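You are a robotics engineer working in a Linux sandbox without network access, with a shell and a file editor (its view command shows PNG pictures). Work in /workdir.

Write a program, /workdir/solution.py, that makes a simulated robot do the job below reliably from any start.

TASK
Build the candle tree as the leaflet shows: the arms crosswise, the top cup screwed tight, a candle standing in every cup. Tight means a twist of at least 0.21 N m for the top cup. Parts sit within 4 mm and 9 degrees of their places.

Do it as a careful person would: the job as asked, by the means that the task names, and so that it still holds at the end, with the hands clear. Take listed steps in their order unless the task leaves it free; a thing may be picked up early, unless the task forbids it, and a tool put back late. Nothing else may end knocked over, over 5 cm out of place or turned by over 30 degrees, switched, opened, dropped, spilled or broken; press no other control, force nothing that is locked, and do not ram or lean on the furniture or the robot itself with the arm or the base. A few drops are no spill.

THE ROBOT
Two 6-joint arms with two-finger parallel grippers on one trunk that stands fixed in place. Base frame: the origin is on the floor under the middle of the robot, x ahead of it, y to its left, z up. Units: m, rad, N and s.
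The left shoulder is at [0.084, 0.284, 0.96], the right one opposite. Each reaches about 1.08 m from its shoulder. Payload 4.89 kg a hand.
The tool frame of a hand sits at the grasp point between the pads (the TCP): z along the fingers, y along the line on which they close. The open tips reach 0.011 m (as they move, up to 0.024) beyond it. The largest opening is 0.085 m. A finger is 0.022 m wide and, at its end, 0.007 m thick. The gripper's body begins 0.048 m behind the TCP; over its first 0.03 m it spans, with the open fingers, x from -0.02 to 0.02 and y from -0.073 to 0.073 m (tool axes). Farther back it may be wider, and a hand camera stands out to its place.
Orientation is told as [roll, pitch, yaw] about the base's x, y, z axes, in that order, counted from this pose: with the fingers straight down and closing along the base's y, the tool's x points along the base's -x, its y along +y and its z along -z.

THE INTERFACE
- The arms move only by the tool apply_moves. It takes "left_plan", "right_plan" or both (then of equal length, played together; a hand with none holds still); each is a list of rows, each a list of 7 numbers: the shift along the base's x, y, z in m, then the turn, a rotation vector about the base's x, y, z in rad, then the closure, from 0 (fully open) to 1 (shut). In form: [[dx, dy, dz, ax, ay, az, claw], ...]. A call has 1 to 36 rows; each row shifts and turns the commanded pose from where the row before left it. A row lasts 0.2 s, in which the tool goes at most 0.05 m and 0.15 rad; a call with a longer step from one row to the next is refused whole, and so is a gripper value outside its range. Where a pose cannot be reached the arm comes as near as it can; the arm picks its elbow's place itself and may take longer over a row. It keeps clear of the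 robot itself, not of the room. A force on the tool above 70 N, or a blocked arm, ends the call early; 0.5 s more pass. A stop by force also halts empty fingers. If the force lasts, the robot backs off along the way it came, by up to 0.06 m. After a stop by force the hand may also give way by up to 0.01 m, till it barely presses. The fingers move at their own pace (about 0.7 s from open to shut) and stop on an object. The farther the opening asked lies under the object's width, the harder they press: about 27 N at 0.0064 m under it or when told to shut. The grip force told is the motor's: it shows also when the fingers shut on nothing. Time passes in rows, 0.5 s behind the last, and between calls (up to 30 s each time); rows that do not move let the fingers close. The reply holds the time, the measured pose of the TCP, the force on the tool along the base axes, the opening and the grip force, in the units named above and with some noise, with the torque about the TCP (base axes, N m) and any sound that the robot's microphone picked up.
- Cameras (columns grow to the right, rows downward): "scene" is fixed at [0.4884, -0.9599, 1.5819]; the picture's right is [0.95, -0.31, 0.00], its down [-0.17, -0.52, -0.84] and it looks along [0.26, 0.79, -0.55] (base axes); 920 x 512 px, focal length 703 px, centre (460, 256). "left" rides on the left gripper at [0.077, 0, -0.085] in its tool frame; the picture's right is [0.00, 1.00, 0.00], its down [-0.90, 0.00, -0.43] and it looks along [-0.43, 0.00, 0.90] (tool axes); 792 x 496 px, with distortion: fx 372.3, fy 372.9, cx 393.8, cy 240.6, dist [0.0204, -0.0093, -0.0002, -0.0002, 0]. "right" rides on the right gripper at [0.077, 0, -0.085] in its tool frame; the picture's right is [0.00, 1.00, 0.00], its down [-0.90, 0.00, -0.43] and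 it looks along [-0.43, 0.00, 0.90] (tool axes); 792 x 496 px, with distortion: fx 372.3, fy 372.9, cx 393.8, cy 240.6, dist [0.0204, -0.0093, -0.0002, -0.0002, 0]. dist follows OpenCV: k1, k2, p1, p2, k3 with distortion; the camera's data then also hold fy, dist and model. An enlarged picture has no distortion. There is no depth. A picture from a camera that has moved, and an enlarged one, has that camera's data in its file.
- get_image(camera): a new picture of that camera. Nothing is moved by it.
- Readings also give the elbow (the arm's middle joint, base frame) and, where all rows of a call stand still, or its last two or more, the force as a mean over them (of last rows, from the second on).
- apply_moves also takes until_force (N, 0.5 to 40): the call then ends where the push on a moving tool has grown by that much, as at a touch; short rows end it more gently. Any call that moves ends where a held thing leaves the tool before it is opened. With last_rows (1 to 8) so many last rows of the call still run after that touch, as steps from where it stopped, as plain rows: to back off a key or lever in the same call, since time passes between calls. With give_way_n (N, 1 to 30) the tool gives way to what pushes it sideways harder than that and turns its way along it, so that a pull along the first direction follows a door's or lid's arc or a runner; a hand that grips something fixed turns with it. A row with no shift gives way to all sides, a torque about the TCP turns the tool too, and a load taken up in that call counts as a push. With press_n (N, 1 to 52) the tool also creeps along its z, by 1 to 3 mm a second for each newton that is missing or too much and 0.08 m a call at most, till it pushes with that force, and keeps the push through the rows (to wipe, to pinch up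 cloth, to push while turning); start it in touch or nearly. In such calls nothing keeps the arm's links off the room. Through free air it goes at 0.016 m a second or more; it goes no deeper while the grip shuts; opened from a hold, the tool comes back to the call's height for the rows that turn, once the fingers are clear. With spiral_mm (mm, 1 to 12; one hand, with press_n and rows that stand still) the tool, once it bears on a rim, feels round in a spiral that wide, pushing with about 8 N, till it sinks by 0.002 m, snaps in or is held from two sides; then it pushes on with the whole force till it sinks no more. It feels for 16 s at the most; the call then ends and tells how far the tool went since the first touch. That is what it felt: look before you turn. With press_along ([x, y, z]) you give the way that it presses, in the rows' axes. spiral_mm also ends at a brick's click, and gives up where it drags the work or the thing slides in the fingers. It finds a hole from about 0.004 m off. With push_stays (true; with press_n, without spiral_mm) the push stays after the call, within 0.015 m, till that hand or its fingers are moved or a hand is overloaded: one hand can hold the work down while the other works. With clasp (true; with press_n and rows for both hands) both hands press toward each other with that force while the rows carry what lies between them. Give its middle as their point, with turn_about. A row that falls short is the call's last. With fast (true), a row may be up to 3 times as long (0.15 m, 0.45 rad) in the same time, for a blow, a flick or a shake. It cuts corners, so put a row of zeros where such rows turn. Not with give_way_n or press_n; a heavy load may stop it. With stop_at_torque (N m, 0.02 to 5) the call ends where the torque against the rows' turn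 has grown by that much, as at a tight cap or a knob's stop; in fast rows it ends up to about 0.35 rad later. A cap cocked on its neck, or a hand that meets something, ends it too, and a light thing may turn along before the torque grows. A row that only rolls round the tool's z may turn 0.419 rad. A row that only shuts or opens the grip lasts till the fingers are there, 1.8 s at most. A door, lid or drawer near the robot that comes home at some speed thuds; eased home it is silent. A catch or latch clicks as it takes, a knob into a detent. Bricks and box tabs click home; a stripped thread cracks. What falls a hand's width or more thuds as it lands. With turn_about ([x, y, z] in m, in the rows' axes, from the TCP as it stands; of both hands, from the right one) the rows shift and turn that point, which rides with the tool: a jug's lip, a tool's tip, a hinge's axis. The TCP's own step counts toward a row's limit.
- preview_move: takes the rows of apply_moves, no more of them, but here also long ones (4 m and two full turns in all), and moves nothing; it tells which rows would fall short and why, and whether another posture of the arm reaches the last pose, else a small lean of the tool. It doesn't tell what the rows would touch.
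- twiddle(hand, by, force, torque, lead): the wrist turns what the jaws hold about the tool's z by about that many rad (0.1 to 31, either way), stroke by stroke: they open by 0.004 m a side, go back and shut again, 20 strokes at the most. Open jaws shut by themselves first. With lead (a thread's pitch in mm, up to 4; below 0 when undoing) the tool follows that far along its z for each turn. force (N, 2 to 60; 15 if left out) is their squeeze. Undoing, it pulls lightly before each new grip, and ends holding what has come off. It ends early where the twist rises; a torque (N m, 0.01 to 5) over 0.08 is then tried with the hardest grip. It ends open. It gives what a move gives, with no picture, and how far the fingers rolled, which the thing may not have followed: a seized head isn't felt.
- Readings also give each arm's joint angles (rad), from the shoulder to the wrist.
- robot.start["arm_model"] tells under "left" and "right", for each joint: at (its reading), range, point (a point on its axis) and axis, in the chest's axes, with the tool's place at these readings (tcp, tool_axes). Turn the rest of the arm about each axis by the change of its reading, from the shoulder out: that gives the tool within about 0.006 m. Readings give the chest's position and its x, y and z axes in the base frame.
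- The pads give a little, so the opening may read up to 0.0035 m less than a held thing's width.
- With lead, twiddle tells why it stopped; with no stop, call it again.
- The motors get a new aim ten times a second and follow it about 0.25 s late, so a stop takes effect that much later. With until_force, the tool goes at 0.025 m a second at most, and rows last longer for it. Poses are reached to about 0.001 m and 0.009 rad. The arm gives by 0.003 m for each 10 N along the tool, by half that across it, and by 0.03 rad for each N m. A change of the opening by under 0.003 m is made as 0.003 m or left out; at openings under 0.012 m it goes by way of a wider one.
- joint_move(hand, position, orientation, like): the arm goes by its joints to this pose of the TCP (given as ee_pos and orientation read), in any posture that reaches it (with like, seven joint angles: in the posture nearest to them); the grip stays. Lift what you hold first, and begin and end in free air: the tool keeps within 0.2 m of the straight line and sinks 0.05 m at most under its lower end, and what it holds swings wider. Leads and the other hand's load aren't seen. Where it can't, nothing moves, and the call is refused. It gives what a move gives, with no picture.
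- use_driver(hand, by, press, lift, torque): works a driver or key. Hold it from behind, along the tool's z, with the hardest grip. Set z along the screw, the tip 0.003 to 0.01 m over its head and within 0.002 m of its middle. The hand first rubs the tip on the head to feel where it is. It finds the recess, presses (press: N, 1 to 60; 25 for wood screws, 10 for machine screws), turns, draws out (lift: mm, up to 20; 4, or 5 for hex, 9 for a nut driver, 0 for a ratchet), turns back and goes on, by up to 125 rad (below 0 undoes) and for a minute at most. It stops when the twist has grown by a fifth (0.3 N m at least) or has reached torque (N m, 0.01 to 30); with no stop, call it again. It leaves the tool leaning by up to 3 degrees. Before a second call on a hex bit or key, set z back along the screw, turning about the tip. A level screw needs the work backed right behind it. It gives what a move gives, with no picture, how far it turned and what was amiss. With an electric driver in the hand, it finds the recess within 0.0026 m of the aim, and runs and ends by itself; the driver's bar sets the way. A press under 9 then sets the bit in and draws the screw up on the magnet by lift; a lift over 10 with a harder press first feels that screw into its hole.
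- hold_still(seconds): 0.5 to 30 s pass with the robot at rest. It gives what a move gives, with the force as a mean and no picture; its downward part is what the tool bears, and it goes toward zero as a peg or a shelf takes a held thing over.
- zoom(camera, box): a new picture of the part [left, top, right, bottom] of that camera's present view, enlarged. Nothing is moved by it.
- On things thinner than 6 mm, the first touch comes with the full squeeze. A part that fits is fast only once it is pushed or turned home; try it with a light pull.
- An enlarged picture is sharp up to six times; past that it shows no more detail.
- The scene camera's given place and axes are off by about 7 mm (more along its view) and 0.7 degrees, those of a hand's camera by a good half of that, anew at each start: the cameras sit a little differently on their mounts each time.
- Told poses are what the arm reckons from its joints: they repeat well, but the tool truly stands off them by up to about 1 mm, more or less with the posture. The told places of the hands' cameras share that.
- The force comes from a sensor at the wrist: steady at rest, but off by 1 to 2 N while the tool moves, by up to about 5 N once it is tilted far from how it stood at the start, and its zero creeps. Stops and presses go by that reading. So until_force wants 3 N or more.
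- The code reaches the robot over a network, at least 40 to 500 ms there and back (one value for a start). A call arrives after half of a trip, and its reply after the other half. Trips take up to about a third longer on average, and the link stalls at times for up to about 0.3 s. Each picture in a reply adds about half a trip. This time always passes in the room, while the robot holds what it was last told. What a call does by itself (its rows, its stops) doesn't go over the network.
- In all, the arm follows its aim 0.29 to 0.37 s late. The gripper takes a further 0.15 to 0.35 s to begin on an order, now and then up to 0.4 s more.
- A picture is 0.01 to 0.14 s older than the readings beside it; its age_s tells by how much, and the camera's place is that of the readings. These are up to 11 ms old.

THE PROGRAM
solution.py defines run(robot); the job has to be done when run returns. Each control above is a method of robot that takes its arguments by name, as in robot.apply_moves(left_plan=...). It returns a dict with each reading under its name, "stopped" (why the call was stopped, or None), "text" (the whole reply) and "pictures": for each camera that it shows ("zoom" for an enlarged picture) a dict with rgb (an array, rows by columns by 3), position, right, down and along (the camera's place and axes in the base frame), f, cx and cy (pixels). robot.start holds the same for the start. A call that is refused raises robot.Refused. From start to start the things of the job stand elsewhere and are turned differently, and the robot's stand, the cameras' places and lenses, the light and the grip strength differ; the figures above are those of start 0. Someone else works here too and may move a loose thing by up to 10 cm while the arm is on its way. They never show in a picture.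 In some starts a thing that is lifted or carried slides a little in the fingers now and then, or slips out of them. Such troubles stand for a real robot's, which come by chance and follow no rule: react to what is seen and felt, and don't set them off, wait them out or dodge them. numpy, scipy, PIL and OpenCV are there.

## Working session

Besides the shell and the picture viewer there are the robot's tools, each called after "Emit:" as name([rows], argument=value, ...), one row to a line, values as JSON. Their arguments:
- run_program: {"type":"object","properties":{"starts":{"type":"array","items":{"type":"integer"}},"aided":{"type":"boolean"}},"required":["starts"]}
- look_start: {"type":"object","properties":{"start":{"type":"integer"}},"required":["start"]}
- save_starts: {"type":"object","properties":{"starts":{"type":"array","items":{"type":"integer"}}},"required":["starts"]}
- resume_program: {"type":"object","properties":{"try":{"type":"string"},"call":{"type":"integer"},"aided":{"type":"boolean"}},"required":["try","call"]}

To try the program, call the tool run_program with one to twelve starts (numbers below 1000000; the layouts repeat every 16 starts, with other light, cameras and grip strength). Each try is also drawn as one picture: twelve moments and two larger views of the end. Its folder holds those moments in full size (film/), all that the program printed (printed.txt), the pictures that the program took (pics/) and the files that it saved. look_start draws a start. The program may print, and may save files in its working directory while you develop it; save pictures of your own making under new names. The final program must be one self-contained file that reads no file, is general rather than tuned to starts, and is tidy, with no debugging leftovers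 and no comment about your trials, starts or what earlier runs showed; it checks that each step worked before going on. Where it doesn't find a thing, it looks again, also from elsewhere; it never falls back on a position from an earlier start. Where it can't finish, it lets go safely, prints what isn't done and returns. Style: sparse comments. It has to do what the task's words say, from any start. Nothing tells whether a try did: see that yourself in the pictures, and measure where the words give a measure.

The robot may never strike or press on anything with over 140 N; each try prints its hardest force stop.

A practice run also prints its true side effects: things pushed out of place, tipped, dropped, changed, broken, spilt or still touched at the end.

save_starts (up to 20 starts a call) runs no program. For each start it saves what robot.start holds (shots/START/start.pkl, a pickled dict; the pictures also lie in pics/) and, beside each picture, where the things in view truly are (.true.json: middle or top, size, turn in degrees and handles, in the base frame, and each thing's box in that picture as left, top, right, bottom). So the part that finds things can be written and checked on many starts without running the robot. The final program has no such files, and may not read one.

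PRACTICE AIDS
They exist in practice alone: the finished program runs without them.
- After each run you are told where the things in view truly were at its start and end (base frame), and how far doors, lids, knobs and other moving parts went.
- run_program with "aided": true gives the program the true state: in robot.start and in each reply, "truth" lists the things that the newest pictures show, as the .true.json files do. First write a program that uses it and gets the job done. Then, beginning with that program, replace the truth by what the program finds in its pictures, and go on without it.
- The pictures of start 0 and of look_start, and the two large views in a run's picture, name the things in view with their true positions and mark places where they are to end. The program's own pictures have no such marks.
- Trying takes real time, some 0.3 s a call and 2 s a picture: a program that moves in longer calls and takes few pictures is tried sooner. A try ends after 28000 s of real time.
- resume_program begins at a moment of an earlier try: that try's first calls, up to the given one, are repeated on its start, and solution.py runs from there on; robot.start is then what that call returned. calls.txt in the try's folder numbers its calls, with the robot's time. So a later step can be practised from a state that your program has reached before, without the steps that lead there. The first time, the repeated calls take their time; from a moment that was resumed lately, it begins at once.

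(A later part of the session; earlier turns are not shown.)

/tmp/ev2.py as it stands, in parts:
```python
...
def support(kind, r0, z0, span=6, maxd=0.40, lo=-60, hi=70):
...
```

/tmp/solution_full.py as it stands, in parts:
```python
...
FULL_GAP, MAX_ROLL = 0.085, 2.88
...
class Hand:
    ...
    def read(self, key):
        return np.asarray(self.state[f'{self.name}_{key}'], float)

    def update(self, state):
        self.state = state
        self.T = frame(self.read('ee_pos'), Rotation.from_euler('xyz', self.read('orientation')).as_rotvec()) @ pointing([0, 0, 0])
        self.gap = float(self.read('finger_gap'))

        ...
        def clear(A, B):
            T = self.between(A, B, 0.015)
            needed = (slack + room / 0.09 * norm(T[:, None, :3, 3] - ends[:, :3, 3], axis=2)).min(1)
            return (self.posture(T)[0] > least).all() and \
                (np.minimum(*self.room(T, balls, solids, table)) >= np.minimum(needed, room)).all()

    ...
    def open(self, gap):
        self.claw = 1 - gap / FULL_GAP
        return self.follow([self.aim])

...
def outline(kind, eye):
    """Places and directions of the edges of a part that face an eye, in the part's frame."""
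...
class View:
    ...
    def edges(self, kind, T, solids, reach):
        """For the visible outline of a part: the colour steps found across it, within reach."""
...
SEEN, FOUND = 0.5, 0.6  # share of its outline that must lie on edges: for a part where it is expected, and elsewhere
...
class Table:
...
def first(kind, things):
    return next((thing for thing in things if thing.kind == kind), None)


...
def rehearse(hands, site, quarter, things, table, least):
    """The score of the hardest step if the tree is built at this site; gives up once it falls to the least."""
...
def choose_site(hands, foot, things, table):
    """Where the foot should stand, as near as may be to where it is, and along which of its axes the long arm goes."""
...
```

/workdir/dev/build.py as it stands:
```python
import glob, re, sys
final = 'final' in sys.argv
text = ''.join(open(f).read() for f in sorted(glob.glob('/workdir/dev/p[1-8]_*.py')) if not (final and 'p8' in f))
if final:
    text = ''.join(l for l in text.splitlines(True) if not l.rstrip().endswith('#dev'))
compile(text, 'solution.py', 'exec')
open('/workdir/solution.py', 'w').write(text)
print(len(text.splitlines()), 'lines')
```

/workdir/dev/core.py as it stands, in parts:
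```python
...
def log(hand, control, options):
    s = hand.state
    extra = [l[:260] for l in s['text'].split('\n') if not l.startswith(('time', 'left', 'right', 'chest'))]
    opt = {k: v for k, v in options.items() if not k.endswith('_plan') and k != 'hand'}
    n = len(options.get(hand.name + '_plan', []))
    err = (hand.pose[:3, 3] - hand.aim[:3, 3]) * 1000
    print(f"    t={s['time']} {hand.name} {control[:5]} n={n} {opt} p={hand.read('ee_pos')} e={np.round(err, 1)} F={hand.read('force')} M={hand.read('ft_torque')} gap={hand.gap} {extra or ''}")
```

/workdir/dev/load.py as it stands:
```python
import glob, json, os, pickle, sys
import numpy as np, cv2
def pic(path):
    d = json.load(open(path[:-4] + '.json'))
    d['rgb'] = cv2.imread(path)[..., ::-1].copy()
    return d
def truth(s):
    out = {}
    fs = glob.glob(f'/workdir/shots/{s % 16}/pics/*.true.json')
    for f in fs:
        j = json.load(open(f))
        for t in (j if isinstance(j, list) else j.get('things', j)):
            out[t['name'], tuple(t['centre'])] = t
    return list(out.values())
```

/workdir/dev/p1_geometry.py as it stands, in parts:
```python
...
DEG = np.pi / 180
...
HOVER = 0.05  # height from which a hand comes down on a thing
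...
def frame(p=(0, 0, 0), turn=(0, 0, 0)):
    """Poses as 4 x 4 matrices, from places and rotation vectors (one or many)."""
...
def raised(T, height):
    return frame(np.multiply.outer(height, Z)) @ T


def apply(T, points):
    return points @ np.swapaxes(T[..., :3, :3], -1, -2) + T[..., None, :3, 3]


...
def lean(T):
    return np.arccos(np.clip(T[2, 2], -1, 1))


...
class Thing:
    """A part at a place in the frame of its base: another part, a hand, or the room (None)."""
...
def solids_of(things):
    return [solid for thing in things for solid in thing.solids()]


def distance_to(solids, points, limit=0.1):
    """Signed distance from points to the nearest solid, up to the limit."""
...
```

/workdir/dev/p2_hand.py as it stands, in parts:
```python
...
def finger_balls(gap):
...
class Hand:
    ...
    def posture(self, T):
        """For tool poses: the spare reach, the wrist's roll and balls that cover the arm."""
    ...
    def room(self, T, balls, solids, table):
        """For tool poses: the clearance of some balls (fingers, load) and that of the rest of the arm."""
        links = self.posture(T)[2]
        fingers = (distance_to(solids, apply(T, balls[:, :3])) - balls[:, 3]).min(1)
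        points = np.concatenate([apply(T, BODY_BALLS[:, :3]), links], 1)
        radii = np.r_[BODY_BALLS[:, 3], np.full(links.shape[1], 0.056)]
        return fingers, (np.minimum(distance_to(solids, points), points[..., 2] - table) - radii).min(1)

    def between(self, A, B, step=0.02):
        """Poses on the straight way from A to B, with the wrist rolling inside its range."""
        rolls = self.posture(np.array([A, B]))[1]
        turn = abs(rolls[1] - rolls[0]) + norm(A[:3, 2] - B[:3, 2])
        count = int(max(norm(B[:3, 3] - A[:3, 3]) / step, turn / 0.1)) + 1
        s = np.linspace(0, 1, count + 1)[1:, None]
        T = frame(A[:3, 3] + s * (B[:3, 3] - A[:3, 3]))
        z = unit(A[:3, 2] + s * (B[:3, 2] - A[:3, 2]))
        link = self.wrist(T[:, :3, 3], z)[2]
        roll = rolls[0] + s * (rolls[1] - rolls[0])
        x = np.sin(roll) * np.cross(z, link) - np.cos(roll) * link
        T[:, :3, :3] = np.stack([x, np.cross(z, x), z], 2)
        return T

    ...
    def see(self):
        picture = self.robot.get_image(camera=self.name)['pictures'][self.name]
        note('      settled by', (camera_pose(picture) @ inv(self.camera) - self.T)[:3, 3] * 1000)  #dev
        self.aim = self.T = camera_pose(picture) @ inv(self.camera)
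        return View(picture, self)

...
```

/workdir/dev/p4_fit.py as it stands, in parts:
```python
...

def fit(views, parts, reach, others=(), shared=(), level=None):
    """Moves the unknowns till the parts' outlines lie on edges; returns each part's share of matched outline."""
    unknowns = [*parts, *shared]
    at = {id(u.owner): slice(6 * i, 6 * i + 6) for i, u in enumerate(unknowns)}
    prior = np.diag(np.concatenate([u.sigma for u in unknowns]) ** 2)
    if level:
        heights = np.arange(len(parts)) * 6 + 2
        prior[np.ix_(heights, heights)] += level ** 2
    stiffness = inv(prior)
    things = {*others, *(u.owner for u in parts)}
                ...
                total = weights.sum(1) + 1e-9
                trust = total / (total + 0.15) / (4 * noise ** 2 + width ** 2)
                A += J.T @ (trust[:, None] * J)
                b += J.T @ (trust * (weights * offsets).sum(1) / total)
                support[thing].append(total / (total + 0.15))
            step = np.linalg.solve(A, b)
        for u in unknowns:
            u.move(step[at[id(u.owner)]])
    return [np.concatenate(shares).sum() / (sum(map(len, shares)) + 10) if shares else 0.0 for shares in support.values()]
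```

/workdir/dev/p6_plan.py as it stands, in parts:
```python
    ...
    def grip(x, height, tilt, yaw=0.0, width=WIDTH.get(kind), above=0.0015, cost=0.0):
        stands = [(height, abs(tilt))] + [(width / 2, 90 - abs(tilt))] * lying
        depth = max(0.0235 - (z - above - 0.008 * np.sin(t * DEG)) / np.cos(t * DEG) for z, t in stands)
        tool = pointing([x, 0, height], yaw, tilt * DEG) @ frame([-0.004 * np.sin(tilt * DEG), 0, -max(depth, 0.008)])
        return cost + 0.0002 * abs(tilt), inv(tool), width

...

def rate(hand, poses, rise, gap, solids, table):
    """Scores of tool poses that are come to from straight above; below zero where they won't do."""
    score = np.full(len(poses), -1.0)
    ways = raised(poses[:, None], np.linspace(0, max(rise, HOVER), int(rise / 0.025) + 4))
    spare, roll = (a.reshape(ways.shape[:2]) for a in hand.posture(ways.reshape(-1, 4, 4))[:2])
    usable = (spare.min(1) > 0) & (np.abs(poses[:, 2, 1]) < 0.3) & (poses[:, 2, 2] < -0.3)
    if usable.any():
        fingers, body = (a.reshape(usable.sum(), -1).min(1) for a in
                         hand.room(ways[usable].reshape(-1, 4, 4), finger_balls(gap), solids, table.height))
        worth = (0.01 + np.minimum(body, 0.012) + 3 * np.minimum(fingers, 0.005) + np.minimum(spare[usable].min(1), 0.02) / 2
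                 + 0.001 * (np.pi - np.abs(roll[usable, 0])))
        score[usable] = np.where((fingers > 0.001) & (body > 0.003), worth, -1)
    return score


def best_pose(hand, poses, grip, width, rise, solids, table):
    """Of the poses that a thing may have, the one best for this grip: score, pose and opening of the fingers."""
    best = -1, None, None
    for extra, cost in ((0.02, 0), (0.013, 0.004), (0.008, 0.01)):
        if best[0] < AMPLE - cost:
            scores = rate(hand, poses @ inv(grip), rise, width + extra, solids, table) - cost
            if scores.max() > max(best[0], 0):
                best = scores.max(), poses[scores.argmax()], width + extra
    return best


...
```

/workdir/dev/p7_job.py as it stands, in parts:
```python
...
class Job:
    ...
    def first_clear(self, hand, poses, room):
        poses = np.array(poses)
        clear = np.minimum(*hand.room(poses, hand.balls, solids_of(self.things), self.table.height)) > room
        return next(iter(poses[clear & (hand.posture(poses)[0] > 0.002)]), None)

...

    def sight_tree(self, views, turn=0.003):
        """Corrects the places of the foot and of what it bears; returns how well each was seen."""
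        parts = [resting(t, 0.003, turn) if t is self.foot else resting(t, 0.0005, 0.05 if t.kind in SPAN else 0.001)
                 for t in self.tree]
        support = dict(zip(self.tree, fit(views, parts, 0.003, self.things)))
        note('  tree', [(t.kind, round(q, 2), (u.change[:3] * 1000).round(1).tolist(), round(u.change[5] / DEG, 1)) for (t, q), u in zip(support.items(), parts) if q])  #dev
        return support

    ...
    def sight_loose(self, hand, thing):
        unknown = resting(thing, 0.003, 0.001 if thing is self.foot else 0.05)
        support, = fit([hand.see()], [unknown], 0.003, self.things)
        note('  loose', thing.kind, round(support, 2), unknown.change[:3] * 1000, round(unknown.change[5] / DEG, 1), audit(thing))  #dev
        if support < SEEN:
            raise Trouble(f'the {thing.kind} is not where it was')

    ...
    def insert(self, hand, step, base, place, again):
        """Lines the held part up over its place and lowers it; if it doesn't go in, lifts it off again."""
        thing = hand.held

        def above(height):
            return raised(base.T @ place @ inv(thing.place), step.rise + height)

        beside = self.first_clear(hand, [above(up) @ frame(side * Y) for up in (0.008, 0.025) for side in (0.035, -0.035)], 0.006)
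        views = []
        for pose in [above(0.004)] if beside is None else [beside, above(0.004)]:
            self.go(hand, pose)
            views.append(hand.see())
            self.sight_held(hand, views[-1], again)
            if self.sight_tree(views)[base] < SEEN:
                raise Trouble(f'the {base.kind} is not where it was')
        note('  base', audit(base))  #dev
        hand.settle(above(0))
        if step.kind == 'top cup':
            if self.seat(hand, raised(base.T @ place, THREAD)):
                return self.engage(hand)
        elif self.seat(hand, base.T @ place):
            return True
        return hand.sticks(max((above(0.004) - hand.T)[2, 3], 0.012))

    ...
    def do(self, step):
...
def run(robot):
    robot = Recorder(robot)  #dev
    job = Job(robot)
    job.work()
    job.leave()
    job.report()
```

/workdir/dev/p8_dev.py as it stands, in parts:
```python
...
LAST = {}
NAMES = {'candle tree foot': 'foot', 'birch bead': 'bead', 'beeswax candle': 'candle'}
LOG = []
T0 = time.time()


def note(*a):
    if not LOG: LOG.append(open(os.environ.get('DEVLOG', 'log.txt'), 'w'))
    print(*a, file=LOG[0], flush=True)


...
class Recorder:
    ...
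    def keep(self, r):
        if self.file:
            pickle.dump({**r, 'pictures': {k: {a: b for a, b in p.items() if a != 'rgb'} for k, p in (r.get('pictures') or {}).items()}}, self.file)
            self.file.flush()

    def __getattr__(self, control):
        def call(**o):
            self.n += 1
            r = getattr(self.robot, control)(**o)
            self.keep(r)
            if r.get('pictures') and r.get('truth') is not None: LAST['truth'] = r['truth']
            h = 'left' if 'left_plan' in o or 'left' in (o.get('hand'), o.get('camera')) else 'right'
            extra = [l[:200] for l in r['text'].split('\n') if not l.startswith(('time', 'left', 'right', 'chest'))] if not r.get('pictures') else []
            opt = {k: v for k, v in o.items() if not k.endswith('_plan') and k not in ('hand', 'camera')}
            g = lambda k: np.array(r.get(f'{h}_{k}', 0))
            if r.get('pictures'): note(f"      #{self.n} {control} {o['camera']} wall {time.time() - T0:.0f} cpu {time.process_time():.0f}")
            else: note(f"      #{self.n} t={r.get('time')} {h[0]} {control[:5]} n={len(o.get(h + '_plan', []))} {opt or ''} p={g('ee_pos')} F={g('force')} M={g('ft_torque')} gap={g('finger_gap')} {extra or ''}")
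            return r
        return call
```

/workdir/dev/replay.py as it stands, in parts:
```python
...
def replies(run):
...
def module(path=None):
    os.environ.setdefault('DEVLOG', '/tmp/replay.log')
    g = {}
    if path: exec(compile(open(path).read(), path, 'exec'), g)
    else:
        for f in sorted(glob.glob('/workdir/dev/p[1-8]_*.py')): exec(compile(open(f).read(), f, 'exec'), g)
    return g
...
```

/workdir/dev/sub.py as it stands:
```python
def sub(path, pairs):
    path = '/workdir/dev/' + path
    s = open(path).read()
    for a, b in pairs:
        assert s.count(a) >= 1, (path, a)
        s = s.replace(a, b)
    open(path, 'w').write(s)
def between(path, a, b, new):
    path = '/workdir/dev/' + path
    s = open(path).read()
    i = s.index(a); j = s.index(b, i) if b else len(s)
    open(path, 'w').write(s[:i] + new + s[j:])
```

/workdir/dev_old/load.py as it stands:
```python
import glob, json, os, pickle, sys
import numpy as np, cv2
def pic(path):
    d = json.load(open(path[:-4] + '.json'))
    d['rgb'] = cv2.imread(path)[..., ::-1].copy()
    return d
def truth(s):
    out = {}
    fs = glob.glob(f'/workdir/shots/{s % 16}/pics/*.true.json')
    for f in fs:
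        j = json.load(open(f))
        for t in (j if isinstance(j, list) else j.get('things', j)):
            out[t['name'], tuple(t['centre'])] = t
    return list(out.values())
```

View /tmp/v.png

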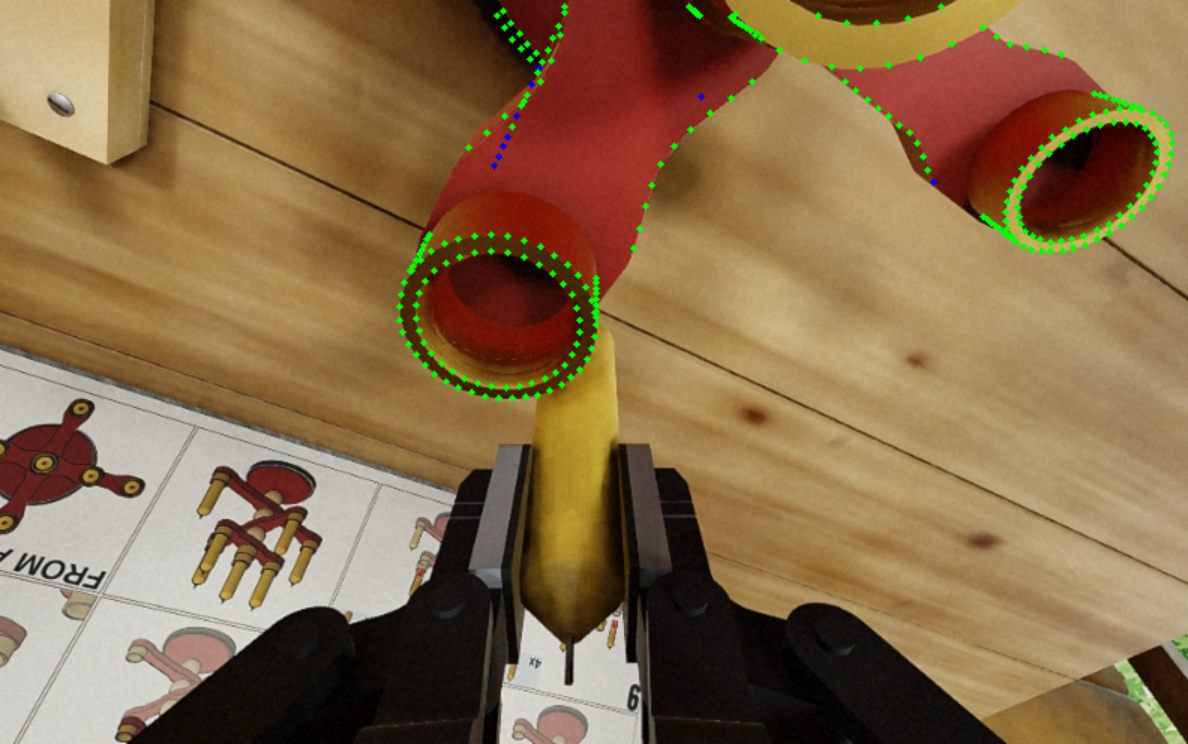

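```bash
cd /workdir && cat dev/off.py | head -80; ls /tmp/t*.py
```

```text
import sys; sys.path.insert(0, '/workdir/dev')
from load import *
import time
np.set_printoptions(precision=3, suppress=True, linewidth=170)
for f in ('p1_geometry', 'p2_hand', 'p3_sight', 'p4_fit', 'p5_find', 'p6_plan'):
    if os.path.exists(f'/workdir/dev/{f}.py'): exec(compile(open(f'/workdir/dev/{f}.py').read(), f, 'exec'))
def note(*a): print(*a)
CAMX = frame([0.077, 0, -0.085]); CAMX[:3, :3] = np.transpose([[0, 1, 0], unit(np.array([-0.9, 0, -0.43])), unit(np.array([-0.43, 0, 0.9]))])
class Fake:
    def __init__(s, name): s.name, s.mount, s.gap, s.held = name, np.eye(4), 0.085, None
def view(path, hand, gap=0.085):
    p = pic(path); T = frame(p['position']); T[:3, :3] = np.transpose([p['right'], p['down'], p['along']])
    hand.T, hand.gap = T @ np.linalg.inv(CAMX), gap
    v = View(p, hand); v.path = path
    return v
def things_of(s):
    names = {'candle tree foot': 'foot', 'birch bead': 'bead', 'beeswax candle': 'candle'}
    out = []
    for t in truth(s):
        k = names.get(t['name'], t['name'])
        if k in EDGES and k != 'leaflet': out.append(Thing(k, frame([*t['centre'][:2], t['foot_top_z'][0]], t['yaw'] * DEG * Z)))
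    return out
def survey(s, run='011'):
    hands = {n: Fake(n) for n in ('left', 'right')}
    views = [view(f, hands[n]) for n in hands for f in sorted(glob.glob(f'/workdir/runs/{run}_start{s}/pics/*_{n}.png'))[1:]]
    for h in hands.values(): h.wood = np.median(np.concatenate([v.tints[v.uncovered([]) > 0][::20] for v in [v for v in views if v.hand is h][:3]]), 0)
    return hands, views
def overlay(v, things, scale=2, box=None):
    im = cv2.resize(np.clip(v.rgb, 0, 255).astype(np.uint8)[..., ::-1], None, fx=scale, fy=scale, interpolation=cv2.INTER_CUBIC)
    for t in things:
        if t.kind not in EDGES: continue
        e = v.edges(t.kind, t.T, solids_of([o for o in things if o is not t]), 0.001)
        if e:
            for u in (v.project(e[0]) + 0.5) * scale - 0.5: cv2.circle(im, tuple(np.round(u * 8).astype(int)), 8, (0, 255, 0), -1, cv2.LINE_AA, 3)
    if box is not None: im = im[int(box[1] * scale):int(box[3] * scale), int(box[0] * scale):int(box[2] * scale)]
    return im
def crop(v, things, t, size=0.05, out=400):
    c = v.project(t.middle[None])[0]; r = size * v.focal[0] / ((t.middle - v.eye) @ v.T[:3, 2]); sc = out / (2 * r)
    M = np.array([[sc, 0, out / 2 - sc * c[0]], [0, sc, out / 2 - sc * c[1]]])
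    im = cv2.warpAffine(np.clip(v.rgb, 0, 255).astype(np.uint8)[..., ::-1], M, (out, out), flags=cv2.INTER_CUBIC)
    e = v.edges(t.kind, t.T, solids_of([o for o in things if o is not t]), 0.001)
    if e:
        for u in v.project(e[0]) * sc + M[:, 2]: cv2.circle(im, tuple(np.round(u * 8).astype(int)), 9, (0, 255, 0), -1, cv2.LINE_AA, 3)
    return im
def sheet(ims, cols, path='/tmp/m.png'):
    ims = list(ims); ims += [np.zeros_like(ims[0])] * (-len(ims) % cols)
    cv2.imwrite(path, np.vstack([np.hstack(ims[i:i + cols]) for i in range(0, len(ims), cols)]))
def mounts(hands): return [Unknown(h, 'mount', h.mount, spread(0.004, 0.008)) for h in hands.values()]
def errors(views): return [Unknown(v, 'error', v.error, spread(0.0003, 0.0007)) for v in views]
def calibrated(s):
    m, e, Ts = pickle.load(open('/tmp/cal.pkl', 'rb'))[s]
    hands, views = survey(s); things = things_of(s)
    for n in hands: hands[n].mount = m[n]
    for v, x in zip(views, e): v.error = x
    for t, T in zip(things, Ts): t.place = T
    return hands, views, things
class Still:
    def __init__(s, start): s.start = start
def world(s):
    start = pickle.load(open(f'/workdir/shots/{s % 16}/start.pkl', 'rb'))
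    hands = [Hand(Still(start), n) for n in ('left', 'right')]
    things = things_of(s)
    f = f'/workdir/runs/011_start{s % 16}/truth.json'
    for t in [t for t in (json.load(open(f)) if os.path.exists(f) else []) if t['name'] == 'leaflet'][:1]:
        things.append(Thing('leaflet', frame([*t['centre'][:2], t['foot_top_z'][0]], t['yaw'] * DEG * Z) @ frame([0, -0.0965, 0])))
    middle, (a, b), angle = cv2.minAreaRect(np.float32([t.T[:2, 3] for t in things if t.kind == 'candle']))
    things.append(Thing('rack', frame([*middle, 0.74], (angle + 90 * (a < b)) * DEG * Z)))
    return hands, things
TRACE = []
def trace(kind, r): TRACE.append('--' if r is None else f"{r.hand.name[0]}{r.score * 1000:.0f}/{180 - lean(r.grip) / DEG:.0f}{'n' * bool(r.width == 0.022)}{'R' * (r.spot is not None)}")
def table_of(s):
    t = Table(0.74); t.low = np.array([min(x.T[0, 3] for x in things_of(s)) - 0.06, -0.5]); t.low[0] = min(t.low[0], 0.64); t.high[1] = 0.65; return t
/tmp/t.py
/tmp/t1.py
/tmp/t10.py
/tmp/t11.py
/tmp/t2.py
/tmp/t3.py
/tmp/t4.py
/tmp/t5.py
/tmp/t6.py
/tmp/t7.py
/tmp/t8.py
/tmp/t9.py
/tmp/t9b.py
```

```bash
cd /workdir && cat > /tmp/t12.py <<'EOF'
# worlds from the logs' first 'things' line
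import sys, re, glob; sys.path.insert(0,'/workdir/dev')
from replay import *
g = module(); globals().update({k: v for k, v in g.items() if not k.startswith('__')})
TR = []
g['trace'] = lambda kind, r: TR.append('--' if r is None else f"{r.hand.name[0]}{r.score * 1000:.0f}/{180 - lean(r.grip) / DEG:.0f}{'n' * bool(r.width == 0.022)}{'R' * (r.spot is not None)}")
class Still:
    def __init__(s, start): s.start = start
def world(run):
    start = pickle.load(open(f'{run}/replies.pkl', 'rb'))
    hands = [Hand(Still(start), n) for n in ('left', 'right')]
    L = open(f'{run}/log.txt').read().split('\n')
    things = [Thing(k, frame(p, yaw * DEG * Z)) for k, p, yaw, _ in eval(next(l for l in L if l.startswith('things'))[7:].split(' missing')[0])]
    c = re.findall(r'-?[\d.]+', next(l for l in L if l.startswith('calibrated')))
    t = Table(); t.height = float(c[0]); t.low = np.array(c[1:3], float); t.high = np.array(c[3:5], float)
    return hands, things, t
if __name__ == '__main__':
    seen = set()
    for run in sorted(glob.glob('/workdir/runs/022_*') + glob.glob('/workdir/runs/019_*') + glob.glob('/workdir/runs/01[5-8]_*'), reverse=True):
        s = int(run.split('start')[1]) % 16
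        if s in seen or not os.path.exists(f'{run}/replies.pkl'): continue
        try: hands, things, table = world(run)
        except Exception as e: continue
        seen.add(s)
        t0 = time.process_time()
        foot = first('foot', things)
        site, q = choose_site(hands, foot, things, table)
        t1 = time.process_time() - t0
        TR.clear(); w = rehearse(hands, site, q, things, table, 0)
        print(s, (site - foot.T)[:2, 3], q, f'{t1:.0f}s', round(w, 3), ' '.join(TR), flush=True)
EOF
python /tmp/t12.py > /tmp/plan_old.txt; cat /tmp/plan_old.txt
```

```text
12 [-0.05   0.125] 0 16s 0.041 l41/42 l42/30 l43/36 l46/12 l45/24 l49/0 r47/12R l47/12 r50/0 r46/12 l44/30 l43/36 r45/24 r44/30
7 [0.    0.025] 0 2s 0.04 l42/42 l42/30 l43/36 l46/12 r40/36 l47/0 l46/0 l47/12 r45/24 l45/24 l44/30 l42/42 r44/30 l42/42
4 [0. 0.] 0 2s 0.041 l41/42 r43/30 r43/36 l45/12 l47/12 l50/0 l50/0 l48/12 r50/0 l45/24 r47/12 l44/30 r48/12 r45/24
3 [0. 0.] 0 1s 0.042 l42/42 l42/30 l43/36 l46/12 l46/12 l49/0 l50/0 l47/12 r50/0 r50/0 r45/24 r45/24 r50/0 r48/12
2 [-0.025  0.025] 1 5s 0.042 l42/42 l42/30 l43/36 l46/12 l50/0 l47/12 r46/12R l48/12 r43/30 l48/12 l45/24 r44/30 r44/30 l44/30
1 [0. 0.] 0 2s 0.042 l42/42 l42/30 l43/36 l46/12 l50/0 l49/0 l50/0 l47/12 r47/0 l48/12 l45/24 l44/24 r45/24 l44/30
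0 [0. 0.] 0 2s 0.041 l41/42 l42/30 l43/36 l45/12 l45/24 l50/0 r45/12R r44/12 r50/0 r47/12 r50/0 r47/12 r50/0 r50/0
14 [-0.025  0.   ] 0 11s 0.042 l42/42 l43/30 l43/36 l46/12 l50/0 l49/0 l42/24R l47/12 r50/0 r50/0 r50/0 r50/0 r50/0 r50/0
13 [0. 0.] 0 2s 0.042 l42/42 l42/30 r42/30 l46/12 l50/0 l49/0 r50/0 r50/0 r50/0 r50/0 r50/0 r50/0 r50/0 r50/0
8 [-0.05   0.025] 0 2s 0.042 l42/42 r43/30 l43/36 l46/12 l50/0 l49/0 r50/0 l46/12 r50/0 r50/0 r47/12 r44/12 r50/0 r48/12
6 [0. 0.] 1 4s 0.041 l41/42 l43/30 l42/30 l46/12 l48/12 l47/12 r45/12R l45/24 r49/0 r50/0 r44/30 r45/24 r48/12 r45/12
15 [0. 0.] 0 2s 0.041 l41/42 l43/30 l43/36 l45/22 l50/0 l49/0 r50/0R l48/12 r50/0 r45/24 r47/12 l44/30 r48/12 r45/24
11 [0. 0.] 0 3s 0.042 l42/42 r43/30 l43/36 l46/12 l50/0 l49/0 r50/0 l44/24 r50/0 r50/0 r47/12 r47/12 r50/0 r47/0
10 [-0.05  -0.025] 1 4s 0.042 l42/42 r43/30 l42/30 l46/0R l47/12 l47/12 r47/0 r50/0 r46/12 r50/0 r45/24 r50/0 r48/12 r48/12
9 [0. 0.] 0 3s 0.039 l42/42 l39/0n l43/36 l45/12 l50/0 l49/0 r50/0 l50/0 r50/0 l48/12 r50/0 r47/12 r50/0 r48/12
5 [0. 0.] 0 2s 0.041 l42/42 l42/30 l42/36 l46/12 l50/0 l49/0 l41/0 l47/12 r50/0 r47/12 r47/12 r47/12 r50/0 r47/0
```

```bash
cd /workdir && python - <<'EOF'
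exec(open('dev/sub.py').read())
between('p6_plan.py', "def rate(hand", "def best_pose", '''def rate(hand, poses, grip, rise, gap, solids, table):
    """Scores of a thing's poses, come to from straight above, by room, reach and view; below zero where they won't do."""
    score, poses = np.full(len(poses), -1.0), poses @ inv(grip)
    ways = raised(poses[:, None], np.linspace(0, max(rise, HOVER), int(rise / 0.025) + 4))
    spare, roll = (a.reshape(ways.shape[:2]) for a in hand.posture(ways.reshape(-1, 4, 4))[:2])
    usable = (spare.min(1) > 0) & (np.abs(poses[:, 2, 1]) < 0.3) & (poses[:, 2, 2] < -0.3)
    if usable.any():
        fingers, body = (a.reshape(usable.sum(), -1).min(1) for a in
                         hand.room(ways[usable].reshape(-1, 4, 4), finger_balls(gap), solids, table.height))
        worth = (np.minimum(body, 0.012) + 3 * np.minimum(fingers, 0.005) + np.minimum(spare[usable].min(1), 0.02) / 2
                 + 0.01 * hand.sight(ways[usable], grip, solids).min(1) + 0.001 * (np.pi - np.abs(roll[usable, 0])))
        score[usable] = np.where((fingers > 0.001) & (body > 0.003), worth, -1)
    return score


''')
sub('p6_plan.py', [("rate(hand, poses @ inv(grip), rise,", "rate(hand, poses, grip, rise,")])
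sub('p2_hand.py', [("    def between(self, A, B, step=0.02):", '''    def sight(self, T, grip, solids):
        """For tool poses: how free the camera's line of sight to a gripped thing is, from 0 to 1."""
        line = np.linspace(self.camera[:3, 3], grip[:3, 3], 16)[2:10]
        return np.maximum(distance_to(solids, apply(T, line), 0.01).min(-1), 0) / 0.01

    def between(self, A, B, step=0.02):''')])
sub('p4_fit.py', [("shared=(), level=None):", "shared=(), level=None, hidden=0.0):"),
 ('''    """Moves the unknowns till the parts' outlines lie on edges; returns each part's share of matched outline."""''',
  '''    """Moves the unknowns till the parts' outlines lie on edges.

    Returns each part's share of matched outline, which tends to `hidden` where little of it can be seen.
    """'''),
 ("    return [np.concatenate(shares).sum() / (sum(map(len, shares)) + 10) if shares else 0.0 for shares in support.values()]",
  "    return [np.concatenate([np.full(10, hidden), *shares]).mean() for shares in support.values()]")])
sub('p7_job.py', [("def sight_tree(self, views, turn=0.003):", "def sight_tree(self, views, turn=0.003, hidden=0.0):"),
 ("fit(views, parts, 0.003, self.things)))", "fit(views, parts, 0.003, self.things, hidden=hidden)))"),
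 ("fit([hand.see()], [unknown], 0.003, self.things)", "fit([hand.see()], [unknown], 0.003, self.things, hidden=FOUND)"),
 ("""        beside = self.first_clear(hand, [above(up) @ frame(side * Y) for up in (0.008, 0.025) for side in (0.035, -0.035)], 0.006)
""", """        sides = [above(up) @ frame(side * Y) for up in (0.008, 0.025) for side in (0.035, -0.035)]
        beside = self.first_clear(hand, sorted(sides, key=lambda T: -hand.sight(T, inv(T) @ above(0) @ thing.place, solids_of(self.things))), 0.006)
"""),
 ("if self.sight_tree(views)[base] < SEEN:", "if self.sight_tree(views, hidden=FOUND)[base] < SEEN:")])
EOF
python /tmp/t12.py > /tmp/plan_new.txt; diff /tmp/plan_old.txt /tmp/plan_new.txt | grep "^>"
```

```text
> 12 [-0.05   0.125] 0 17s 0.042 l42/42 l42/30 l43/36 l46/12 l43/12 l48/0 r47/12R l47/12 r50/0 r46/12 l44/30 l43/36 r45/24 r44/30
> 14 [-0.025  0.   ] 0 12s 0.042 l42/42 l43/30 l43/36 l46/12 l50/0 l49/0 l42/24R l47/12 r50/0 r50/0 r50/0 r50/0 r50/0 r50/0
> 8 [-0.05   0.025] 0 3s 0.042 l42/42 r43/30 l43/36 l46/12 l50/0 l49/0 r50/0 l43/30 r48/0 r50/0 r48/12 r44/12 r50/0 r48/12
> 6 [0. 0.] 1 5s 0.041 l41/42 l43/30 l42/30 l46/12 l48/12 l47/12 r45/12R l45/24 r49/0 r50/0 r44/30 r45/24 r48/12 r45/12
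> 10 [-0.05  -0.025] 1 5s 0.042 l42/42 r43/30 l42/30 l46/0R l47/12 l47/12 r47/0 r50/0 r46/12 r50/0 r45/24 r50/0 r48/12 r48/12
> 9 [0. 0.] 0 3s 0.039 l42/42 l39/0n l43/36 l45/12 l50/0 l49/0 r50/0 l49/0 r50/0 l48/12 r50/0 r47/12 r50/0 r48/12
```

```bash
cd /workdir && python dev/build.py && for f in $(grep -l "slipped" runs/*/log.txt); do echo $f; grep -B2 "TROUBLE.*slipped" $f | cut -c1-170; grep -v "^      " $f | grep -A4 "TROUBLE.*slipped" | grep "^find" | cut -c1-200; done
```

```text
1609 lines
runs/014_start18/log.txt
      #215 t=527.5 l apply n=5  p=[0.89  0.533 0.799] F=[ 0.1 -0.6 -1. ] M=[0.08 0.04 0.01] gap=0.0281 
      #216 t=530.8 l apply n=25  p=[0.888 0.286 0.931] F=[ 0.5 -0.5 -0.2] M=[0.06 0.09 0.02] gap=0.0 ['heard: thud', 'stopped in row 12 (left hand): the held thing left t
TROUBLE the short arm slipped out of the left hand
find short arm [(0.75, array([0.891, 0.331, 0.745]), 0), (0.56, array([1.085, 0.715, 0.754]), 90)]
runs/014_start26/log.txt
      #188 t=427.0 r apply n=1  p=[0.848 0.206 0.766] F=[ 2.9 -3.4  3.2] M=[0.52 0.36 0.25] gap=0.022 
      #189 t=428.4 r apply n=5  p=[0.848 0.206 0.8  ] F=[ 2.5 -3.1 -0.2] M=[0.41 0.29 0.21] gap=0.0 ['stopped in row 5 (right hand): the held thing left the tool; the com
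TROUBLE the short arm slipped out of the right hand
find short arm [(0.75, array([0.886, 0.208, 0.746]), 0), (0.57, array([1.138, 0.567, 0.754]), 90)]
find candle [(0.48, array([ 1.252, -0.386,  0.749]), 90), (0.46, array([ 0.804, -0.414,  0.784]), 0)]
runs/014_start28/log.txt
      #157 t=349.5 l apply n=5  p=[0.708 0.376 0.8  ] F=[-0.8 -1.9 -0.9] M=[ 0.26 -0.1   0.05] gap=0.0281 
      #158 t=351.4 l apply n=18  p=[0.755 0.312 0.867] F=[-0.9 -1.1  0.2] M=[ 0.13 -0.09  0.04] gap=0.0 ['stopped in row 7 (left hand): the held thing left the tool; the 
TROUBLE the medium arm slipped out of the left hand
find medium arm [(0.74, array([0.729, 0.393, 0.745]), 0), (0.51, array([0.73 , 0.395, 0.76 ]), 180)]
runs/019_start32/log.txt
      #121 t=312.1 l apply n=5  p=[1.027 0.479 0.803] F=[ 0.4  0.9 -0.4] M=[-0.11  0.01  0.  ] gap=0.0312 
      #122 t=315.5 l apply n=25  p=[0.897 0.264 0.877] F=[ 0.7  1.4 -0.3] M=[-0.16  0.07 -0.02] gap=0.0 ['stopped in row 11 (left hand): the held thing left the tool; the
TROUBLE the bead slipped out of the left hand
find bead [(0.67, array([0.788, 0.422, 0.754]), 0)] rest [(0.57, array([0.787, 0.422, 0.755]), 90, True), (0.57, array([0.787, 0.422, 0.755]), 90, True)]
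runs/022_start32/log.txt
      #62 t=181.5 l apply n=1  p=[0.745 0.39  0.767] F=[ 1.4  0.  -1.2] M=[0.15 0.12 0.06] gap=0.0281 
      #63 t=183.0 l apply n=5  p=[0.745 0.39  0.802] F=[ 0.3 -0.1 -1.8] M=[0.15 0.03 0.02] gap=0.0 ['stopped in row 5 (left hand): the held thing left the tool; the comma
TROUBLE the long arm slipped out of the left hand
find long arm [(0.79, array([0.735, 0.398, 0.746]), 0)] rest [(0.5, array([0.731, 0.396, 0.76 ]), 180, True), (0.41, array([0.737, 0.373, 0.745]), 0, False)]
runs/022_start50/log.txt
      #114 t=289.4 l apply n=1  p=[0.716 0.14  0.766] F=[-0.2  0.6  0.7] M=[ 0.07 -0.07 -0.01] gap=0.0281 
      #115 t=291.2 l apply n=5  p=[0.716 0.14  0.801] F=[ 0.   0.5 -0.4] M=[-0.06 -0.02 -0.03] gap=0.0 ['stopped in row 5 (left hand): the held thing left the tool; the c
TROUBLE the medium arm slipped out of the left hand
find medium arm [(0.73, array([0.721, 0.14 , 0.745]), 0)] rest [(0.4, array([0.721, 0.141, 0.76 ]), 180, True), (0.35, array([0.713, 0.118, 0.745]), 0, False)]
runs/022_start51/log.txt
      #130 t=336.1 l apply n=5  p=[0.813 0.327 0.8  ] F=[ 0.7  0.1 -1.1] M=[-0.01  0.1   0.01] gap=0.028 
      #131 t=338.1 l apply n=28  p=[0.799 0.221 0.89 ] F=[ 0.3 -0.3 -0.7] M=[0.04 0.03 0.01] gap=0.0 ['heard: thud', 'stopped in row 7 (left hand): the held thing left th
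TROUBLE the short arm slipped out of the left hand
find short arm [(0.75, array([0.801, 0.241, 0.746]), 0)] rest [(0.5, array([0.801, 0.24 , 0.761]), 180, True), (0.4, array([0.8  , 0.247, 0.754]), 90, True)]
```

```bash
cd /workdir && python - <<'EOF'
exec(open('dev/sub.py').read())
sub('p8_dev.py', [("    def __getattr__(self, control):\n        def call(**o):\n", '''    def spoil(self, o):
        """Practice only: lets the held part fall."""
        import random
        job = LAST.get('job')
        if not hasattr(self.__class__, 'dice'):
            self.__class__.dice = d = random.Random(str(self.start['pictures']['scene']['position']) + str(INJECT))
            self.__class__.todo = {(k, d.randrange(n)): d.choice([0, 0, 3, 5, 7, 9, 12]) for k, n in INJECT}
            self.__class__.count, self.__class__.now = {}, [None, 0, None]
            note('inject plan', self.todo)
        hand = next((h for h in job.hands if h.held), None)
        if not hand: self.now[0] = None; return
        if self.now[0] is None:
            k = hand.held.kind.split()[-1]
            self.now[:] = [hand.held, 0, self.todo.get((k, self.count.get(k, 0)))]
            self.count[k] = self.count.get(k, 0) + 1
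        key = hand.name + '_plan'
        if key not in o or self.now[2] is None or len(o) > 1: return
        self.now[1] += 1
        if self.now[1] == (1 if self.now[2] == 0 else 2):
            rows = o[key]
            k = len(rows) if self.now[2] == 0 else max(min(self.now[2], len(rows) - 6), 1)
            more = (rows[k:k + 2] + [[0] * 7] * 2)[:2]
            o[key] = rows[:k] + [[*r[:6], 1 - (hand.width + 0.004) / FULL_GAP] for r in more] + [[0] * 6 + [1 - (hand.width + 0.004) / FULL_GAP]] + [[0] * 6 + [1]]
            note('INJECT', hand.held.kind, self.now[2])
            self.now[2] = None
            return True

    def __getattr__(self, control):
        def call(**o):
            spoilt = INJECT and control == 'apply_moves' and self.spoil(o)
'''), ("            self.keep(r)\n            if r.get('pictures') and", "            if spoilt: r['stopped'] = 'the held thing left the tool'\n            self.keep(r)\n            if r.get('pictures') and"),
 ("LOG = []\n", "LOG = []\nINJECT = []\n")])
sub('p7_job.py', [("    job = Job(robot)\n", "    job = Job(robot)\n    LAST['job'] = job  #dev\n")])
sub('build.py', [("compile(text", "for a in sys.argv[1:]:\n    if a.startswith('['): text = text.replace('INJECT = []', 'INJECT = ' + a)\ncompile(text")])
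EOF
python dev/build.py "[('bead',3),('arm',3),('cup',1),('candle',3),('candle',7)]"
```

```text
1640 lines
```

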